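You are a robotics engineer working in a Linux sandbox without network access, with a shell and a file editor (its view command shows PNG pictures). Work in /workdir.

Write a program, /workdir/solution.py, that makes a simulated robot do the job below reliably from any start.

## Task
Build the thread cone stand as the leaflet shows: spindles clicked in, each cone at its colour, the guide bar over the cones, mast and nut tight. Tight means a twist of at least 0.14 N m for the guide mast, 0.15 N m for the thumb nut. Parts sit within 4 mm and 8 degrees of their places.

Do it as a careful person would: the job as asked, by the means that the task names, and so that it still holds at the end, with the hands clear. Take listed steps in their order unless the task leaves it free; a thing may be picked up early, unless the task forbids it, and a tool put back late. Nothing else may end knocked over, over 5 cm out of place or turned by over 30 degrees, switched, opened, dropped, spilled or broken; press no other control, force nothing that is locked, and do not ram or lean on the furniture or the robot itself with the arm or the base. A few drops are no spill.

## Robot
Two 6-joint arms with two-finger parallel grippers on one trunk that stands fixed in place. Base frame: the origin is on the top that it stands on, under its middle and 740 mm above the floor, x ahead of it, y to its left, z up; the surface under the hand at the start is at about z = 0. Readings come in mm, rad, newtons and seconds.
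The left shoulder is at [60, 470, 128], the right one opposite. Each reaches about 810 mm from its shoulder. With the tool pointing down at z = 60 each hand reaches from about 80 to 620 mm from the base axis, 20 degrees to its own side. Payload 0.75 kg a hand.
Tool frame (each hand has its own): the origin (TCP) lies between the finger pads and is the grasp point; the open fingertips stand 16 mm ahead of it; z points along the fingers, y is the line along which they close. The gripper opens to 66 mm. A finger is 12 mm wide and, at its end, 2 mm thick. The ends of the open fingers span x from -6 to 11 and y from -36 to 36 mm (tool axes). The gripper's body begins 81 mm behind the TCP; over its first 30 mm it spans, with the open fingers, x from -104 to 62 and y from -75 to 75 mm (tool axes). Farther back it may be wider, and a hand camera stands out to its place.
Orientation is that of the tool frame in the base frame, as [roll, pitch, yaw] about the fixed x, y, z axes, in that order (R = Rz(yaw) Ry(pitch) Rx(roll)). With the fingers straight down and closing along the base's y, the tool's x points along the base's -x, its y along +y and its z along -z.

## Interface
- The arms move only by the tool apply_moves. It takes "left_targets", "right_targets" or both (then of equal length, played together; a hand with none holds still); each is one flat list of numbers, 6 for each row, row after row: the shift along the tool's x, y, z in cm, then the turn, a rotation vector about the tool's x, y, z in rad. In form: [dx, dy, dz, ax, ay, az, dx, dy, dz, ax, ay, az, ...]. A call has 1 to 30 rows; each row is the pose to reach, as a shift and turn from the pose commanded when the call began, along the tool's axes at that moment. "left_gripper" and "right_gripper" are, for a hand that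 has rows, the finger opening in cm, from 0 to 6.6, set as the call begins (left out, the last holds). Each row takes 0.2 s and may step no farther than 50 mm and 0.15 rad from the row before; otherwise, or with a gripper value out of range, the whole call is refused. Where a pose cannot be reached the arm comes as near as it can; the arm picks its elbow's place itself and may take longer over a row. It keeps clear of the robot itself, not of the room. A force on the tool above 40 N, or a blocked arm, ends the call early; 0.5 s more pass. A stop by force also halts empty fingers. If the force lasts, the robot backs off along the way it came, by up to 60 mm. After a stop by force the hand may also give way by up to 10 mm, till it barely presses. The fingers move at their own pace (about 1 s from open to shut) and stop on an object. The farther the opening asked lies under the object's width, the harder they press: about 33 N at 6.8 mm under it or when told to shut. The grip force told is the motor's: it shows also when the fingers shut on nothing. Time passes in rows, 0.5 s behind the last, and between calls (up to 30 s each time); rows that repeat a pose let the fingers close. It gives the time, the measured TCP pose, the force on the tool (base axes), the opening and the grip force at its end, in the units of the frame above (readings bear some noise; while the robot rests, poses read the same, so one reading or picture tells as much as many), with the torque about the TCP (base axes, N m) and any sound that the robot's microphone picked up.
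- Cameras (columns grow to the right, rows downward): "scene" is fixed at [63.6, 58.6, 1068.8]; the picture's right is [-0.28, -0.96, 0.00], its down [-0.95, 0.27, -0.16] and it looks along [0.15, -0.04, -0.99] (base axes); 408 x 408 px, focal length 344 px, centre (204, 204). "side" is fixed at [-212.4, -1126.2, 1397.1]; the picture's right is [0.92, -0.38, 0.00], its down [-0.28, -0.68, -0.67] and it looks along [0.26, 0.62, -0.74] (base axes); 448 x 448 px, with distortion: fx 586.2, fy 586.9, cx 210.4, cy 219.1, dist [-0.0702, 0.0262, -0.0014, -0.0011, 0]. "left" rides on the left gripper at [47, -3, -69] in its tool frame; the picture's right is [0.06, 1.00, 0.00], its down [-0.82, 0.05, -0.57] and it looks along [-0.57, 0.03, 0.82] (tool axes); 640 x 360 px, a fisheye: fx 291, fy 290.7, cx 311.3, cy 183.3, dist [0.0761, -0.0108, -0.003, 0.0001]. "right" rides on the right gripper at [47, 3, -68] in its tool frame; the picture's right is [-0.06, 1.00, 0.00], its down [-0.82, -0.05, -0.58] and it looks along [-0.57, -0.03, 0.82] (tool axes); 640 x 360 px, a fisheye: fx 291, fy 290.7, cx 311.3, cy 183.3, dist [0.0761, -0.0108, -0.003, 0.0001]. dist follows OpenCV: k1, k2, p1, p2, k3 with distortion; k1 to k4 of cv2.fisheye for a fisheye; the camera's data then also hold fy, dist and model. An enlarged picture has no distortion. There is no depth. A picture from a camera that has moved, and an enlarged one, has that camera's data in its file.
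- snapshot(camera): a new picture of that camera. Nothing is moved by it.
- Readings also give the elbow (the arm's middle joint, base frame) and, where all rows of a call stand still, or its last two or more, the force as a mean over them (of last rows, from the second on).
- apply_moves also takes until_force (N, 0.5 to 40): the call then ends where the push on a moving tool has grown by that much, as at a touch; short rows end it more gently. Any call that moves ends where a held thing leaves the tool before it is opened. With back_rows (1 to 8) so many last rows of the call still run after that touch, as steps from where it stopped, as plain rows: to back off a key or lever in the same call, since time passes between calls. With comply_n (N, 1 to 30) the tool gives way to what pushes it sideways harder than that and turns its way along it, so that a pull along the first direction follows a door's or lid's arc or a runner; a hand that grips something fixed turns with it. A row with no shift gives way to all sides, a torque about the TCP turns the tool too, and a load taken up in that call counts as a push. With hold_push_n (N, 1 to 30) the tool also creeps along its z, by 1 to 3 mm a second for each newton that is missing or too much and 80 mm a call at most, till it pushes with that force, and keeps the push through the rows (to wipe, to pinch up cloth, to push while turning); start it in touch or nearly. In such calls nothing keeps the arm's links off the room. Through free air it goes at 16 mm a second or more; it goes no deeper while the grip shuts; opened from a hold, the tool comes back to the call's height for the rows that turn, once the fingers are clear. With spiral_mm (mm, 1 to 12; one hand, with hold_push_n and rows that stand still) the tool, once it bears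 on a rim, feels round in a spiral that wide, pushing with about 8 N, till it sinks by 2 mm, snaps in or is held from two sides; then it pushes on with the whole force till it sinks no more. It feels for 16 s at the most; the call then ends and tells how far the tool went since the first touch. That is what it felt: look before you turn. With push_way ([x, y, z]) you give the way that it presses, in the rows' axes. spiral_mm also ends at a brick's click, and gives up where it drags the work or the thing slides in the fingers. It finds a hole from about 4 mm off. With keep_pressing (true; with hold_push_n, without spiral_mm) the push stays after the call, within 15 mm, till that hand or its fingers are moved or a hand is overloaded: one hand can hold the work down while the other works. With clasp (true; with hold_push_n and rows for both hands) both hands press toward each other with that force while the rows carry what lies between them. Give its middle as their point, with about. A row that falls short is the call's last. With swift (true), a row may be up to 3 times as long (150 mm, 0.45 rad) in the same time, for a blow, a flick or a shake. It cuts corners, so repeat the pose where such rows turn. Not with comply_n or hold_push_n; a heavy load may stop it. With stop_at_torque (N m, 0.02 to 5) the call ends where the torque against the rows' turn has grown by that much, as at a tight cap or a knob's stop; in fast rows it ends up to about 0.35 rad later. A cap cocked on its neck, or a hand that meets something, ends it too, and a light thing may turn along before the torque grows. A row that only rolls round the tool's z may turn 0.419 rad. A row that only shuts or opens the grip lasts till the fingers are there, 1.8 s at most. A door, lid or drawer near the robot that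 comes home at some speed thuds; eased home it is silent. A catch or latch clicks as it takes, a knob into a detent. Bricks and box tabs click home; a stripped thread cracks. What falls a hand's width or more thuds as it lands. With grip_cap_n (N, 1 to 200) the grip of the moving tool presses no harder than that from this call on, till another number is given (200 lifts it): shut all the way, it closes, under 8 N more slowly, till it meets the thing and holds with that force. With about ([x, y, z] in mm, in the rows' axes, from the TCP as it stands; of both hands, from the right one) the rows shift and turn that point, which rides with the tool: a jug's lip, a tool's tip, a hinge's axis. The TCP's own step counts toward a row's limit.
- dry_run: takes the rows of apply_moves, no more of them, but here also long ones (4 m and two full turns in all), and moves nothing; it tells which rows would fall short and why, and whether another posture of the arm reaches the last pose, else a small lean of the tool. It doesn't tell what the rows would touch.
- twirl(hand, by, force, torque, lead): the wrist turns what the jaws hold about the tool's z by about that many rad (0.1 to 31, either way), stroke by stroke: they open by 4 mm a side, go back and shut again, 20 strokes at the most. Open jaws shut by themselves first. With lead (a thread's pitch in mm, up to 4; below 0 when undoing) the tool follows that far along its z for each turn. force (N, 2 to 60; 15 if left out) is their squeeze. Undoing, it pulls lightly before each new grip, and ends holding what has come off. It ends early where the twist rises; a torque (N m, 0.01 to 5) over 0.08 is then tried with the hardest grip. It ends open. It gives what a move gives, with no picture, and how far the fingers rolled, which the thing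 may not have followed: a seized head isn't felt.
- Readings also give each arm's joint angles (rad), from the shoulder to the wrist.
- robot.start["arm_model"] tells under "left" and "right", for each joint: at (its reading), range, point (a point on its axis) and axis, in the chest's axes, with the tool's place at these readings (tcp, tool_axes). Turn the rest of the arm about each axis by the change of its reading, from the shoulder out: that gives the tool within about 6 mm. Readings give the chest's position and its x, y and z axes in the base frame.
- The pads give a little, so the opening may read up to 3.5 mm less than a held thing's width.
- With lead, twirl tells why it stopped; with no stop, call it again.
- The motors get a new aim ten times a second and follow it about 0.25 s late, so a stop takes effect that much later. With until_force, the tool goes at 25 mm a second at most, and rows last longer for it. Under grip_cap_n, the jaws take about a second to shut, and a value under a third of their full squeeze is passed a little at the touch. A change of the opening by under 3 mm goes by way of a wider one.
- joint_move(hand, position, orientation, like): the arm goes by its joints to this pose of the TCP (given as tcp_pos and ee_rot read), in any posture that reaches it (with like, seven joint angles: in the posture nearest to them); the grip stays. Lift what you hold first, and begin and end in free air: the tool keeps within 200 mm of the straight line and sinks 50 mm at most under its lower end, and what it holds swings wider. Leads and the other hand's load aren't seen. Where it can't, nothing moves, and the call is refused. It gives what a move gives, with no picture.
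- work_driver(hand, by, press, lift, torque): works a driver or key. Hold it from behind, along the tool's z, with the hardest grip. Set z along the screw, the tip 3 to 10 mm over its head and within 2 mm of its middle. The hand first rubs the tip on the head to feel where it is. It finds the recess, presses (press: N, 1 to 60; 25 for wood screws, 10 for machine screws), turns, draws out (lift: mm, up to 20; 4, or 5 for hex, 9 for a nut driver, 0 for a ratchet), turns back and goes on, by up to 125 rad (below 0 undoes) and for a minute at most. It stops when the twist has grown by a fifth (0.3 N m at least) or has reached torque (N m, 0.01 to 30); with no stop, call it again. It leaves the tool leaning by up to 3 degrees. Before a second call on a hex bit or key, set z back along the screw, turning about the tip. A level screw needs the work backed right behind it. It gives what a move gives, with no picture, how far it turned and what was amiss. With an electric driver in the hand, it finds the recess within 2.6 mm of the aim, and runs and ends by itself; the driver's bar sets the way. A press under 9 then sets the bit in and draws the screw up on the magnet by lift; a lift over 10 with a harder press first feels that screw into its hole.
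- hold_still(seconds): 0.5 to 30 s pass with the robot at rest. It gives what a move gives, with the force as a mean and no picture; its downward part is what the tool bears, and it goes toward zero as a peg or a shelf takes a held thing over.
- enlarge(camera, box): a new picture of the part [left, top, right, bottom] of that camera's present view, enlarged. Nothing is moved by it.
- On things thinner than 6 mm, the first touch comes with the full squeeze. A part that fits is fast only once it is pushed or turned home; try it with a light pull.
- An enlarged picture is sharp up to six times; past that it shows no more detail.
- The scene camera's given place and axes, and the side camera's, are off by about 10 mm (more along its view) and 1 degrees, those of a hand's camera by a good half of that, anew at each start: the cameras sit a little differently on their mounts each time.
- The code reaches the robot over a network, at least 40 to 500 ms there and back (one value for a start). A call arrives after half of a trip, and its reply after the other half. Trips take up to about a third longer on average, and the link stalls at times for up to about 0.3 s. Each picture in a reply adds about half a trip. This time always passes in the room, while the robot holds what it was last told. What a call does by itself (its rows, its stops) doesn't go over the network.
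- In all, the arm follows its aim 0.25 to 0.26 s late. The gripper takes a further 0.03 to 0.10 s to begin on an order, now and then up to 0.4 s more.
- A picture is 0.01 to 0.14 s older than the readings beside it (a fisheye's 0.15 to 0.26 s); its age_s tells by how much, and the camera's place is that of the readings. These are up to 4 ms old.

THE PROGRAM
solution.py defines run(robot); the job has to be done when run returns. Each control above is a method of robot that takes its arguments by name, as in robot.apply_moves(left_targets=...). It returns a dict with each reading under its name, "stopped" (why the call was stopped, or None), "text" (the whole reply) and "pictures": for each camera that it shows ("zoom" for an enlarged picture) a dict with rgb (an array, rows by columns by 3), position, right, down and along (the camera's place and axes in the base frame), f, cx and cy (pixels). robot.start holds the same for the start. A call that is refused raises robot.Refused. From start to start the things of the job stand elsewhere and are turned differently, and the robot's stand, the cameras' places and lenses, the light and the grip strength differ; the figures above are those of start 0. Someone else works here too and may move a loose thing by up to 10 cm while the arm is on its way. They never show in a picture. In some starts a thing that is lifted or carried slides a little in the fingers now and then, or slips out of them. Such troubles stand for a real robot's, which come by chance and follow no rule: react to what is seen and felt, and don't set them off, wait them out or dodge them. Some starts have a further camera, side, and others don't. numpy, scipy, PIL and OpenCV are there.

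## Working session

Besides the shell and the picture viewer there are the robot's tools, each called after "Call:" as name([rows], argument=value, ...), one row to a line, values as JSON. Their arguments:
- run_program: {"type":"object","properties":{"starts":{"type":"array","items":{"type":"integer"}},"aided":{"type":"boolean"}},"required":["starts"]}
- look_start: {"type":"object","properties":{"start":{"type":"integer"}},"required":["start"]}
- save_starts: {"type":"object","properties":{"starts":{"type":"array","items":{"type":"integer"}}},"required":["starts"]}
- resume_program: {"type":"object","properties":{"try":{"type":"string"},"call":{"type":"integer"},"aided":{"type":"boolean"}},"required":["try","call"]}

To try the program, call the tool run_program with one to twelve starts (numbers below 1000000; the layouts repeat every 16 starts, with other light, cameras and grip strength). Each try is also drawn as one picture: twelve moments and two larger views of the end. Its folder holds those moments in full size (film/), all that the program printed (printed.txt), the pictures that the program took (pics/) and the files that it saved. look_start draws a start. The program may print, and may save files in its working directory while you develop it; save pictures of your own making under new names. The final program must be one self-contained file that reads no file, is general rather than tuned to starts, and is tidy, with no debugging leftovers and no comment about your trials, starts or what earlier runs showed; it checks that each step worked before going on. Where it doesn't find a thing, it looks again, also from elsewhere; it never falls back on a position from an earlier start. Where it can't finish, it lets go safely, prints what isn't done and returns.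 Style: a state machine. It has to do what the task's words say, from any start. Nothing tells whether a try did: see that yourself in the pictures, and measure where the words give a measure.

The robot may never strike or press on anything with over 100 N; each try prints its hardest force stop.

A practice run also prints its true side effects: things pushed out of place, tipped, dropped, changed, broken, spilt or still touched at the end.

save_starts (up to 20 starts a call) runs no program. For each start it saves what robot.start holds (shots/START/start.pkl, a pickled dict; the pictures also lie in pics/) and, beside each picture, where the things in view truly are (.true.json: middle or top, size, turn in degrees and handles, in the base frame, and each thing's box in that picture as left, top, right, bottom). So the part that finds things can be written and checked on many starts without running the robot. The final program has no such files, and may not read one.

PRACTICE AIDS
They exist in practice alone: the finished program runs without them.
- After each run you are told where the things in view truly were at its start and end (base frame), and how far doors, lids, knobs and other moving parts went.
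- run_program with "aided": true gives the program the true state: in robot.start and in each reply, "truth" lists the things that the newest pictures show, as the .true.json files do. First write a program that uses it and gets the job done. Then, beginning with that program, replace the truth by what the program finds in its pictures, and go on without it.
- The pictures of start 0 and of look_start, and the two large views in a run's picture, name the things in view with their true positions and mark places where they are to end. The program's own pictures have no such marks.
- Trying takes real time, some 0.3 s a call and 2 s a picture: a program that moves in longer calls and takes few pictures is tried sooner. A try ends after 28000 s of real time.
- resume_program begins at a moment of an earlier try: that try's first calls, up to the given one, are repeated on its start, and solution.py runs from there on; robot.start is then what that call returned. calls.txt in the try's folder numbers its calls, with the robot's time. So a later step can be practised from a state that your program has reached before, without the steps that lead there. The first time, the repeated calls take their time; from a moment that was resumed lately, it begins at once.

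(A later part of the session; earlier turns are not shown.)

```bash
cd /workdir; ls; wc -l src/*; cat build.sh
```

```text
build.sh
dev
pics
runs
shots
solution.py
src
start0
tmp
    26 src/a_head.py
   202 src/b_geom.py
   349 src/c_arm.py
   213 src/d_locate.py
    49 src/e_fingers.py
   146 src/f_room.py
   280 src/g_shapes.py
   327 src/h_layout.py
   418 src/i_hand.py
   262 src/j_survey.py
   203 src/k_job.py
  2475 total
#!/bin/bash
# build.sh [experiment files...] : concatenates src (and experiments) into solution.py
cd /workdir; cat src/*.py "$@" > solution.py; python -c "import ast;ast.parse(open('solution.py').read())"
```

```bash
cd /workdir; cat src/a_head.py src/b_geom.py src/c_arm.py
```

```text
"""Builds the thread cone stand: mast, spindles, adapters, cones, guide bar and thumb nut.

Lengths are in mm, angles in rad, forces in N. Poses are 4 x 4 matrices.
"""

import re
from dataclasses import dataclass

import cv2
import numpy as np
from scipy.linalg import block_diag
from scipy.ndimage import gaussian_filter1d
from scipy.optimize import least_squares, linear_sum_assignment
from scipy.spatial.transform import Rotation

# ---------------------------------------------------------------- the kit

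MAT_TOP = 9.0
MAT_HALF = np.array([150.0, 400.0])
MAT_COLOUR = np.array([68.0, 84.0, 68.0])
BASE_TOP = 25.0
BASE_HALF = np.array([50.0, 155.0])
BASE_COLOUR = np.array([135.0, 152.0, 128.0])
SEATS = (118.0, 50.0, -50.0, -118.0)
RACK_HOLES = (-67.5, -22.5, 22.5, 67.5)
THREAD_COLOURS = {"cream": (206, 196, 144), "amber": (188, 140, 48), "red": (120, 44, 49), "black": (43, 42, 37)}


# ---------------------------------------------------------------- geometry

UP = np.array([0.0, 0.0, 1.0])
DOWN = np.diag([-1.0, 1.0, -1.0])


def unit(v):
    v = np.asarray(v, float)
    return v / np.maximum(np.linalg.norm(v, axis=-1, keepdims=True), 1e-12)


def length(v):
    return np.linalg.norm(v, axis=-1)


def turn(vector):
    """Rotation matrices of rotation vectors."""
    vector = np.array(vector, float)
    return Rotation.from_rotvec(vector.reshape(-1, 3)).as_matrix().reshape(vector.shape + (3,))


def turn_vector(R):
    return Rotation.from_matrix(np.array(R).reshape(-1, 3, 3)).as_rotvec().reshape(R.shape[:-1])


def about(axis, angle):
    """Rotation matrices about a coordinate axis (0, 1 or 2)."""
    angle = np.asarray(angle, float)
    i, j = (axis + 1) % 3, (axis + 2) % 3
    R = np.zeros(angle.shape + (3, 3))
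    R[..., axis, axis] = 1
    R[..., i, i] = R[..., j, j] = np.cos(angle)
    R[..., j, i] = np.sin(angle)
    R[..., i, j] = -np.sin(angle)
    return R


def pose(R=np.eye(3), p=(0, 0, 0)):
    R, p = np.asarray(R, float), np.asarray(p, float)
    T = np.zeros(np.broadcast_shapes(R.shape[:-2], p.shape[:-1]) + (4, 4))
    T[..., :3, :3], T[..., :3, 3], T[..., 3, 3] = R, p, 1
    return T


def inverse(T):
    Rt = np.swapaxes(T[..., :3, :3], -1, -2)
    return pose(Rt, -(Rt @ T[..., :3, 3:])[..., 0])


def carry(T, points):
    """Points (n, 3), or a single point, carried by one pose or by a stack of poses."""
    points = np.asarray(points, float)
    if points.ndim == 1:
        return T[..., :3, :3] @ points + T[..., :3, 3]
    return points @ np.swapaxes(T[..., :3, :3], -1, -2) + T[..., None, :3, 3]


def shifted(T, shift):
    return pose(T[..., :3, :3], T[..., :3, 3] + shift)


def backed(T, distance):
    """The tool's pose drawn back along its fingers."""
    return T @ pose(p=-distance * UP)


def nudged(T, x):
    """T shifted by x[:3] and turned about its own origin by x[3:], both in world axes."""
    x = np.asarray(x, float)
    return pose(turn(x[..., 3:]) @ T[..., :3, :3], T[..., :3, 3] + x[..., :3])


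def difference(A, B):
    """The x for which nudged(B, x) is A."""
    R = A[..., :3, :3] @ np.swapaxes(B[..., :3, :3], -1, -2)
    return np.concatenate([A[..., :3, 3] - B[..., :3, 3], turn_vector(R)], -1)


def blend(A, B, share):
    return nudged(A, np.multiply.outer(share, difference(B, A)))


def flat_pose(x, y, yaw, z=0.0):
    return pose(about(2, yaw), (x, y, z))


def yaw_of(T):
    return np.arctan2(T[1, 0], T[0, 0])


def axis_pose(foot, axis):
    """The pose at foot whose z is axis, turned no more than that needs."""
    axis = unit(axis)
    hinge = np.cross(UP, axis)
    hinge = unit(hinge) if length(hinge) > 1e-9 else np.array([1.0, 0.0, 0.0])
    return pose(turn(hinge * np.arccos(np.clip(axis[2], -1, 1))), foot)


def tilt_of(T):
    return np.arccos(np.clip(T[..., 2, 2], -1, 1))


def grid(*axes):
    return np.stack(np.meshgrid(*axes, indexing="ij"), -1).reshape(-1, len(axes)).astype(float)


def span(half, step):
    n = int(round(half / step))
    return np.arange(-n, n + 1) * step


def nearest_rotation(M):
    u, _, v = np.linalg.svd(M)
    return u @ v


def sample(image, uv):
    """The image's values at an array of pixel positions."""
    flat = np.asarray(uv, np.float32).reshape(-1, 2)
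    count = len(flat)
    maps = np.zeros((count // 1024 + 1, 1024, 2), np.float32)
    maps.reshape(-1, 2)[:count] = flat
    values = cv2.remap(image, maps, None, cv2.INTER_LINEAR, borderMode=cv2.BORDER_REPLICATE)
    return values.reshape((-1,) + image.shape[2:])[:count].reshape(uv.shape[:-1] + image.shape[2:])


def summit(before, peak, after):
    """Where the parabola through three equally spaced values peaks, in steps from the middle."""
    return np.clip(0.5 * (before - after) / np.minimum(before - 2 * peak + after, -1e-9), -1, 1)


class View:
    """A picture with its lens and its pose (x right, y down, z along the view)."""

    def __init__(self, picture):
        self.rgb = np.asarray(picture["rgb"], np.float32)
        self.size = np.array(self.rgb.shape[1::-1])
        self.focal = np.array([picture["f"], picture.get("fy", picture["f"])], float)
        self.centre = np.array([picture["cx"], picture["cy"]], float)
        self.fisheye = np.array(picture["dist"], float) if picture.get("model") == "fisheye" else None
        axes = np.column_stack([picture[name] for name in ("right", "down", "along")])
        self.told = pose(nearest_rotation(axes), picture["position"])
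        self.T = self.told
        self.cache = {}
        self.hand = None
        self.covers = []

    @property
    def eye(self):
        return self.T[:3, 3]

    def project(self, points, T=None):
        T = self.T if T is None else T
        return self.lens((np.asarray(points, float) - T[:3, 3]) @ T[:3, :3])

    def lens(self, local):
        if self.fisheye is None:
            return local[..., :2] / np.maximum(local[..., 2:], 1e-3) * self.focal + self.centre
        off = np.maximum(np.hypot(local[..., 0], local[..., 1]), 1e-9)
        bent = self.bend(np.minimum(np.arctan2(off, local[..., 2]), 1.6))
        return local[..., :2] * (bent / off)[..., None] * self.focal + self.centre

    def bend(self, angle):
        return angle * np.polyval(np.r_[self.fisheye[::-1], 1], angle ** 2)

    def rays(self, uv):
        xy = (np.asarray(uv, float) - self.centre) / self.focal
        if self.fisheye is None:
            local = np.concatenate([xy, np.ones_like(xy[..., :1])], -1)
        else:
            angles = np.linspace(0, 1.5, 300)
            angle = np.interp(length(xy), self.bend(angles), angles)[..., None]
            local = np.concatenate([unit(xy) * np.sin(angle), np.cos(angle)], -1)
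        return unit(local) @ self.T[:3, :3].T

    def on_level(self, uv, z):
        rays = self.rays(uv)
        return self.eye + rays * ((z - self.eye[2]) / np.minimum(rays[..., 2:], -1e-3))

    def inside(self, uv, margin=0.0):
        return ((uv >= margin) & (uv <= self.size - 1 - margin)).all(-1)

    def hidden(self, points):
        """Whether the fingers of the camera's own hand, or one of the covering solids, hide the points."""
        hidden = fingers_hide(*self.hand, self.eye, points) if self.hand else np.zeros(len(points), bool)
        sight = unit(points - self.eye)
        for shape, T in self.covers:
            near = ~hidden & (length(np.cross(sight, carry(T, shape.middle) - self.eye)) < shape.reach + 1)
            if near.any():
                hidden[near] = shape.hides(carry(inverse(T), self.eye), carry(inverse(T), points[near]), 0.3)
        return hidden

    def scale(self, point):
        """Pixels to a millimetre at that point."""
        return self.focal[0] / length(point - self.eye)

    def from_above(self, T, x, y):
        """The picture laid on the x-y plane of T, at the given coordinates (rows, columns)."""
        uv = self.project(carry(T, grid(x, y, [0.0]))).reshape(len(x), len(y), 2)
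        return sample(self.rgb, uv), self.inside(uv)


# ---------------------------------------------------------------- arms

class Trouble(Exception):
    """A step did not work out; the state machine looks again and decides anew."""


class Linkage:
    """Nominal kinematics of one arm. Angles: base, shoulder, elbow, roll, pitch, spin."""

    JOINTS = [0, 1, 3, 4, 5, 6]

    def __init__(self, model, chest):
        points = np.array(model["point"], float)[self.JOINTS] + chest
        axes = np.array(model["axis"], float)[self.JOINTS]
        tcp = np.array(model["tcp"], float) + chest
        self.shoulder, elbow, wrist = points[1], points[2], points[4]
        self.upper, self.fore, self.hand = length(elbow - self.shoulder), length(wrist - elbow), length(tcp - wrist)
        self.sign = np.ones(6)
        self.sign[[0, 3, 5]] = np.sign([axes[0, 2], axes[3] @ (wrist - elbow), axes[5] @ (tcp - wrist)])
        q = np.array(model["at"])[self.JOINTS] * self.sign
        outward = (elbow - self.shoulder) @ about(2, q[0])
        self.crank = np.arctan2(outward[0], outward[2]) - q[1]
        self.limits = np.sort(np.array(model["range"], float)[self.JOINTS] * self.sign[:, None], axis=1)
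        self.start = pose(nearest_rotation(np.array(model["tool_axes"], float).T), tcp)

    def forward(self, q):
        """The tool's pose, the elbow and the wrist."""
        base = about(2, q[..., 0])
        elbow = self.shoulder + (base @ about(1, q[..., 1] + self.crank))[..., 2] * self.upper
        fore = base @ about(1, q[..., 1] + q[..., 2])
        wrist = elbow + fore[..., 2] * self.fore
        R = fore @ about(2, q[..., 3]) @ about(1, q[..., 4]) @ about(2, q[..., 5])
        return pose(R, wrist + R[..., 2] * self.hand), elbow, wrist

    def backward(self, T):
        w = T[..., :3, 3] - T[..., :3, 2] * self.hand - self.shoulder
        out = np.hypot(w[..., 0], w[..., 1])
        cosine = (out ** 2 + w[..., 2] ** 2 - self.upper ** 2 - self.fore ** 2) / (2 * self.upper * self.fore)
        bend = np.arccos(np.clip(cosine, -1, 1))
        lift = np.arctan2(out, w[..., 2]) - np.arctan2(self.fore * np.sin(bend), self.upper + self.fore * np.cos(bend))
        base = np.arctan2(w[..., 1], w[..., 0])
        M = np.swapaxes(about(2, base) @ about(1, lift + bend), -1, -2) @ T[..., :3, :3]
        return np.stack([base, lift - self.crank, bend + self.crank, np.arctan2(M[..., 1, 2], M[..., 0, 2]),
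                         np.arccos(np.clip(M[..., 2, 2], -1, 1)), np.arctan2(M[..., 2, 1], -M[..., 2, 0])], -1)

    def jacobian(self, q):
        """How the tool shifts and turns (rows) with each joint (columns)."""
        moved = self.forward(q + 1e-5 * np.eye(6))[0]
        return difference(moved, self.forward(q)[0]).T / 1e-5

    def weight(self, q):
        """Rough torques of the arm's own weight on each joint, in N m."""
        T, elbow, wrist = self.forward(q)
        base = about(2, q[..., 0])
        fore = unit(wrist - elbow)
        pitch = (base @ about(1, q[..., 1] + q[..., 2]) @ about(2, q[..., 3]))[..., 1]
        masses = [(0.8, (self.shoulder + elbow) / 2), (0.7, (elbow + wrist) / 2), (0.75, carry(T, [-15, 0, -105]))]
        joints = [(base[..., 1], self.shoulder, 0), (base[..., 1], elbow, 1), (fore, wrist, 2), (pitch, wrist, 2)]
        torques = np.zeros(q.shape)
        for k, (axis, origin, first) in enumerate(joints):
            for mass, middle in masses[first:]:
                torques[..., k + 1] += (np.cross(middle - origin, -0.00981 * mass * UP) * axis).sum(-1)
        return torques

    def slack(self, q):
        """How far (rad) a posture stays from the joints' limits and from the singular postures."""
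        room = np.minimum(q - self.limits[:, 0], self.limits[:, 1] - q).min(-1)
        return np.minimum(room, np.minimum(q[..., 2] - self.crank - 0.12, q[..., 4] - 0.12))


class Calibration:
    """Where tool and camera truly are for given readings, learnt from located pictures.

    Parameters: joint offsets (6), sag under weight (4), shift and tilt of the arm's foot (5),
    shift and turn of the camera on its mount (6).
    """

    SPREAD = np.r_[[0.04, 0.03, 0.03, 0.05, 0.05, 0.06], [0.002, 0.004, 0.008, 0.008],
                   [25, 25, 8, 0.004, 0.004], [8, 6, 8, 0.012, 0.012, 0.012]]
    USUAL = np.r_[np.zeros(6), [0, -0.002, -0.005, -0.004], np.zeros(11)]
    SCATTER = np.r_[[0.25] * 3, [0.0007] * 3]

    def __init__(self, linkage, camera):
        self.linkage = linkage
        self.told_mount = inverse(linkage.start) @ camera
        self.theta = self.USUAL.copy()
        self.cov = np.diag(self.SPREAD ** 2)
        self.sightings = []
        self.mount_sighting = None

    def foot(self, theta):
        shoulder = pose(p=self.linkage.shoulder)
        return nudged(shoulder, np.r_[theta[10:15], 0]) @ inverse(shoulder)

    def bias(self, q, theta):
        return theta[:6] + np.r_[0, theta[6:10], 0] * self.linkage.weight(q)

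    def tool(self, q, theta=None):
        theta = self.theta if theta is None else theta
        return self.foot(theta) @ self.linkage.forward(q + self.bias(q, theta))[0]

    def mount(self, theta=None):
        return nudged(self.told_mount, (self.theta if theta is None else theta)[15:])

    def camera(self, q, theta=None):
        return self.tool(q, theta) @ self.mount(theta)

    def posture(self, T):
        """The readings at which the tool truly has the pose T."""
        q = self.linkage.backward(inverse(self.foot(self.theta)) @ T)
        return q - self.bias(q - self.theta[:6], self.theta)

    def doubt(self, q):
        """Covariance of the camera's predicted pose."""
        here = self.camera(q)
        J = np.array([difference(self.camera(q, self.theta + step), here) for step in np.diag(self.SPREAD) * 1e-3])
        J = J.T / (self.SPREAD * 1e-3)
        return J @ self.cov @ J.T + np.diag((2 * self.SCATTER) ** 2)

    @staticmethod
    def root(information, scatter):
        capped = information - information @ np.linalg.solve(information + np.diag(scatter ** -2.0), information)
        values, vectors = np.linalg.eigh((capped + capped.T) / 2)
        return (vectors * np.sqrt(np.maximum(values, 0))).T

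    def learn_mount(self, mount, information):
        self.mount_sighting = (mount, self.root(information, np.r_[[0.15] * 3, [0.002] * 3]))
        self.refit()

    def learn(self, q, camera, information):
        """Takes in a located picture; it replaces an older one from nearly the same posture."""
        self.sightings = [s for s in self.sightings if np.abs(s[0] - q).max() > 0.08]
        self.sightings.append((q, camera, self.root(information, self.SCATTER)))
        self.refit()

    def refit(self):
        def misfits(theta):
            rows = []
            if self.sightings:
                q, cameras, roots = (np.array(column) for column in zip(*self.sightings))
                rows.append((roots @ difference(self.camera(q, theta), cameras)[..., None])[..., 0])
            if self.mount_sighting:
                mount, root = self.mount_sighting
                rows.append([root @ difference(self.mount(theta), mount)])
            return np.concatenate(rows)

        for repeat in range(4):
            r = misfits(self.theta)
            J = np.stack([misfits(self.theta + step) - r for step in np.diag(self.SPREAD) * 1e-4], -1) / 1e-4
            trust = 1 / np.sqrt(1 + (r ** 2).sum(1) / 20) if repeat else np.ones(len(r))
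            J, r = (J * trust[:, None, None]).reshape(-1, len(self.theta)), (r * trust[:, None]).ravel()
            H = J.T @ J + np.eye(len(self.theta))
            self.theta = self.theta - np.linalg.solve(H, J.T @ r + (self.theta - self.USUAL) / self.SPREAD) * self.SPREAD
        self.cov = np.linalg.inv(H) * np.outer(self.SPREAD, self.SPREAD)


class Link:
    """The connection to the robot; it keeps the newest readings."""

    def __init__(self, robot):
        self.robot = robot
        self.readings = robot.start
        self.heard = []

    def call(self, control, **arguments):
        try:
            reply = getattr(self.robot, control)(**arguments)
        except self.robot.Refused as refusal:
            raise Trouble(f"{control} was refused: {refusal}") from refusal
        if "time_s" in reply:
            self.readings = reply
            self.heard += re.findall(r"\w+", str(reply.get("heard") or ""))
        return reply

    def picture(self, camera, box=None):
        if box is None:
            return View(self.call("snapshot", camera=camera)["pictures"][camera])
        return View(self.call("enlarge", camera=camera, box=[int(round(edge)) for edge in box])["pictures"]["zoom"])


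class Arm:
    """One arm: moves to true poses, making up for the joints' lag behind their commands."""

    READING_NOISE = np.r_[[0.12] * 3, [0.0009] * 3, [0.0005] * 6]

    def __init__(self, link, side):
        start = link.robot.start
        self.link, self.side = link, side
        self.linkage = Linkage(start["arm_model"][side], np.array(start["chest position"], float))
        self.lens = View(start["pictures"][side])
        self.calibration = Calibration(self.linkage, self.lens.told)
        self.correction = np.eye(4)
        self.learnt_lag = np.zeros((2, 6))
        self.newest = (None, None)
        self.trail = []
        self.forget_command()

    def read(self, name):
        return np.array(self.link.readings[f"{self.side}_{name}"], float)

    @property
    def q(self):
        """The posture: the joints' coarse readings, refined by the tool's."""
        if self.newest[0] is not self.link.readings:
            q = self.read("joint angles")[Linkage.JOINTS] * self.linkage.sign
            told = pose(Rotation.from_euler("xyz", self.read("ee_rot")).as_matrix(), self.read("tcp_pos"))
            misfit = np.r_[difference(told, self.linkage.forward(q)[0]), np.zeros(6)] / self.READING_NOISE
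            J = np.r_[self.linkage.jacobian(q), np.eye(6)] / self.READING_NOISE[:, None]
            self.newest = (self.link.readings, q + np.linalg.lstsq(J, misfit, rcond=None)[0])
        return self.newest[1].copy()

    @property
    def width(self):
        return float(self.read("width"))

    @property
    def force(self):
        return self.read("wrist_force")

    @property
    def tool(self):
        return self.tool_at(self.q)

    def tool_at(self, q):
        return self.correction @ self.calibration.tool(q)

    def posture(self, T):
        return self.calibration.posture(inverse(self.correction) @ T)

    def lag(self, q):
        """Command minus reading, for each joint when it moves backward (row 0) and forward (row 1)."""
        load = self.linkage.weight(q)
        back = np.array([-3.5, -13.0 - 5.7 * load[1], -11.0, -4.0, -5.0, -6.0])
        forth = np.array([3.5, 3.0 - 1.2 * load[1], 2.0, 4.0, 7.0, 6.0])
        return np.array([back, forth]) / 1000 + self.learnt_lag

    def forget_command(self):
        """After the robot has moved by its own rules, the command is only roughly known."""
        self.middle = self.lag(self.q).mean(0)
        self.command = self.q + self.middle
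        self.command_known = False

    def renew_command(self):
        """Sets the command anew where the arm stands. Only for free air."""
        self.forget_command()
        T = self.linkage.forward(self.command)[0]
        self.link.call("joint_move", hand=self.side, position=T[:3, 3].tolist(),
                       orientation=Rotation.from_matrix(T[:3, :3]).as_euler("xyz").tolist(),
                       like=np.insert(self.command * self.linkage.sign, 2, 0).tolist())
        self.command_known = True

    def send(self, commands, grip=None, rest=1, **options):
        """Plays joint commands as rows, in as many calls as that takes. False if it was stopped."""
        rows = []
        for aim in commands:
            last = rows[-1] if rows else self.command
            step = difference(self.linkage.forward(aim)[0], self.linkage.forward(last)[0])
            pieces = int(max(length(step[:3]) / 44, length(step[3:]) / (0.135 if (aim - last)[:5].any() else 0.4))) + 1
            rows += [last + (aim - last) * (i + 1) / pieces for i in range(pieces)]
        rows += [rows[-1] if rows else self.command] * rest
        for first in range(0, len(rows), 30):
            batch = np.array(rows[first:first + 30])
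            steps = inverse(self.linkage.forward(self.command)[0]) @ self.linkage.forward(batch)[0]
            targets = np.c_[steps[:, :3, 3] / 10, turn_vector(steps[:, :3, :3])]
            arguments = {f"{self.side}_targets": targets.ravel().tolist(), **options}
            if grip is not None and first == 0:
                arguments[f"{self.side}_gripper"] = float(np.clip(grip / 10, 0, 6.6))
            reply = self.link.call("apply_moves", **arguments)
            self.command = batch[-1]
            if reply["stopped"]:
                self.forget_command()
                return False
        return True

    def follow(self, path, grip=None, free=True, **options):
        """Runs through postures (as read). In free air, what is left over at the end teaches the lag."""
        at = self.q
        commands, command, heading = [], self.command, np.zeros(6, int)
        for q in path:
            moves = np.abs(q - at) > 0.0018
            heading = np.where(moves, np.sign(q - at), heading).astype(int)
            at = np.where(moves | (heading * (q - at) > 0), q, at)
            back, forth = self.lag(q)
            command = np.select([heading > 0, heading < 0], [at + forth, at + back], command)
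            commands.append(command)
        self.play(commands, grip=grip, **options)
        if free and self.command_known:
            for joint in np.nonzero(heading)[0]:
                self.learnt_lag[int(heading[joint] > 0), joint] += 0.4 * np.clip((at - self.q)[joint], -0.01, 0.01)
        lag = self.lag(self.q)
        self.middle = lag.mean(0)
        if free:
            self.middle = np.where(heading, (self.middle + self.command - self.q - heading * (lag[1] - lag[0]) / 2) / 2, self.middle)

    def line(self, T, step=12.0):
        """Postures on the straight way to the pose T."""
        way = difference(T, self.tool)
        count = int(max(length(way[:3]) / step, length(way[3:]) / 0.1)) + 1
        return self.posture(blend(self.tool, T, np.arange(1, count + 1) / count))

    def glide(self, T, step=12.0, **options):
        path = self.line(T, step)
        if self.linkage.slack(path).min() < 0 or np.abs(np.diff(np.r_[[self.q], path], axis=0)).max() > 0.6:
            raise Trouble(f"the {self.side} arm cannot reach there")
        self.follow(path, **options)

    def levers(self, point):
        """How a point, given in the tool's frame, shifts (rows) with each joint (columns)."""
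        J = self.linkage.jacobian(self.q)
        return J[:3] + np.cross(J[3:].T, self.tool[:3, :3] @ point).T

    def play(self, commands, **options):
        if not self.send(commands, **options):
            raise Trouble(f"the {self.side} arm was stopped: {self.link.readings['stopped']}")

    def steer(self, point, shift):
        """One small step that shifts a point sideways. Only base and elbow move: the other joints stick and jump."""
        q, joints = self.q, [0, 2]
        J = self.levers(point)[:2, joints]
        step = 0.8 * np.linalg.solve(J.T @ J + 40 ** 2 * np.eye(2), J.T @ shift)
        back, forth = self.lag(q)[:, joints]
        way = np.clip(step * length(J.T) / 0.5, -1, 1)
        command = self.command.copy()
        command[joints] = (q + self.middle)[joints] + step + 0.38 * way * (forth - back)
        self.play([command], rest=0)
        self.middle[joints] += 0.5 * np.clip(step - (self.q - q)[joints], -0.003, 0.003)

    def sink(self, point, distance):
        """Lowers a point by the shoulder alone and tells how far it went. What is missing presses, with 2 N a mm."""
        q, before = self.q, carry(self.tool, point)[2]
        aim = q[1] + self.lag(q)[1, 1] - distance / self.levers(point)[2, 1]
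        rows = np.tile(self.command, (int(distance / 3) + 2, 1))
        rows[:, 1] = np.linspace(self.command[1], aim, len(rows) + 1)[1:]
        self.play(rows)
        return before - carry(self.tool, point)[2]

    def spin(self, angle, step=0.38, **options):
        """Turns the last joint alone to that angle. False if it was stopped."""
        command = self.command
        rows = np.tile(command, (int(abs(angle - command[5]) / step) + 1, 1))
        rows[:, 5] = np.linspace(command[5], angle, len(rows) + 1)[1:]
        done = self.send(rows, **options)
        self.command[:5] = command[:5]
        return done

    def fingers(self, opening):
        self.play([], grip=opening, rest=3)
```

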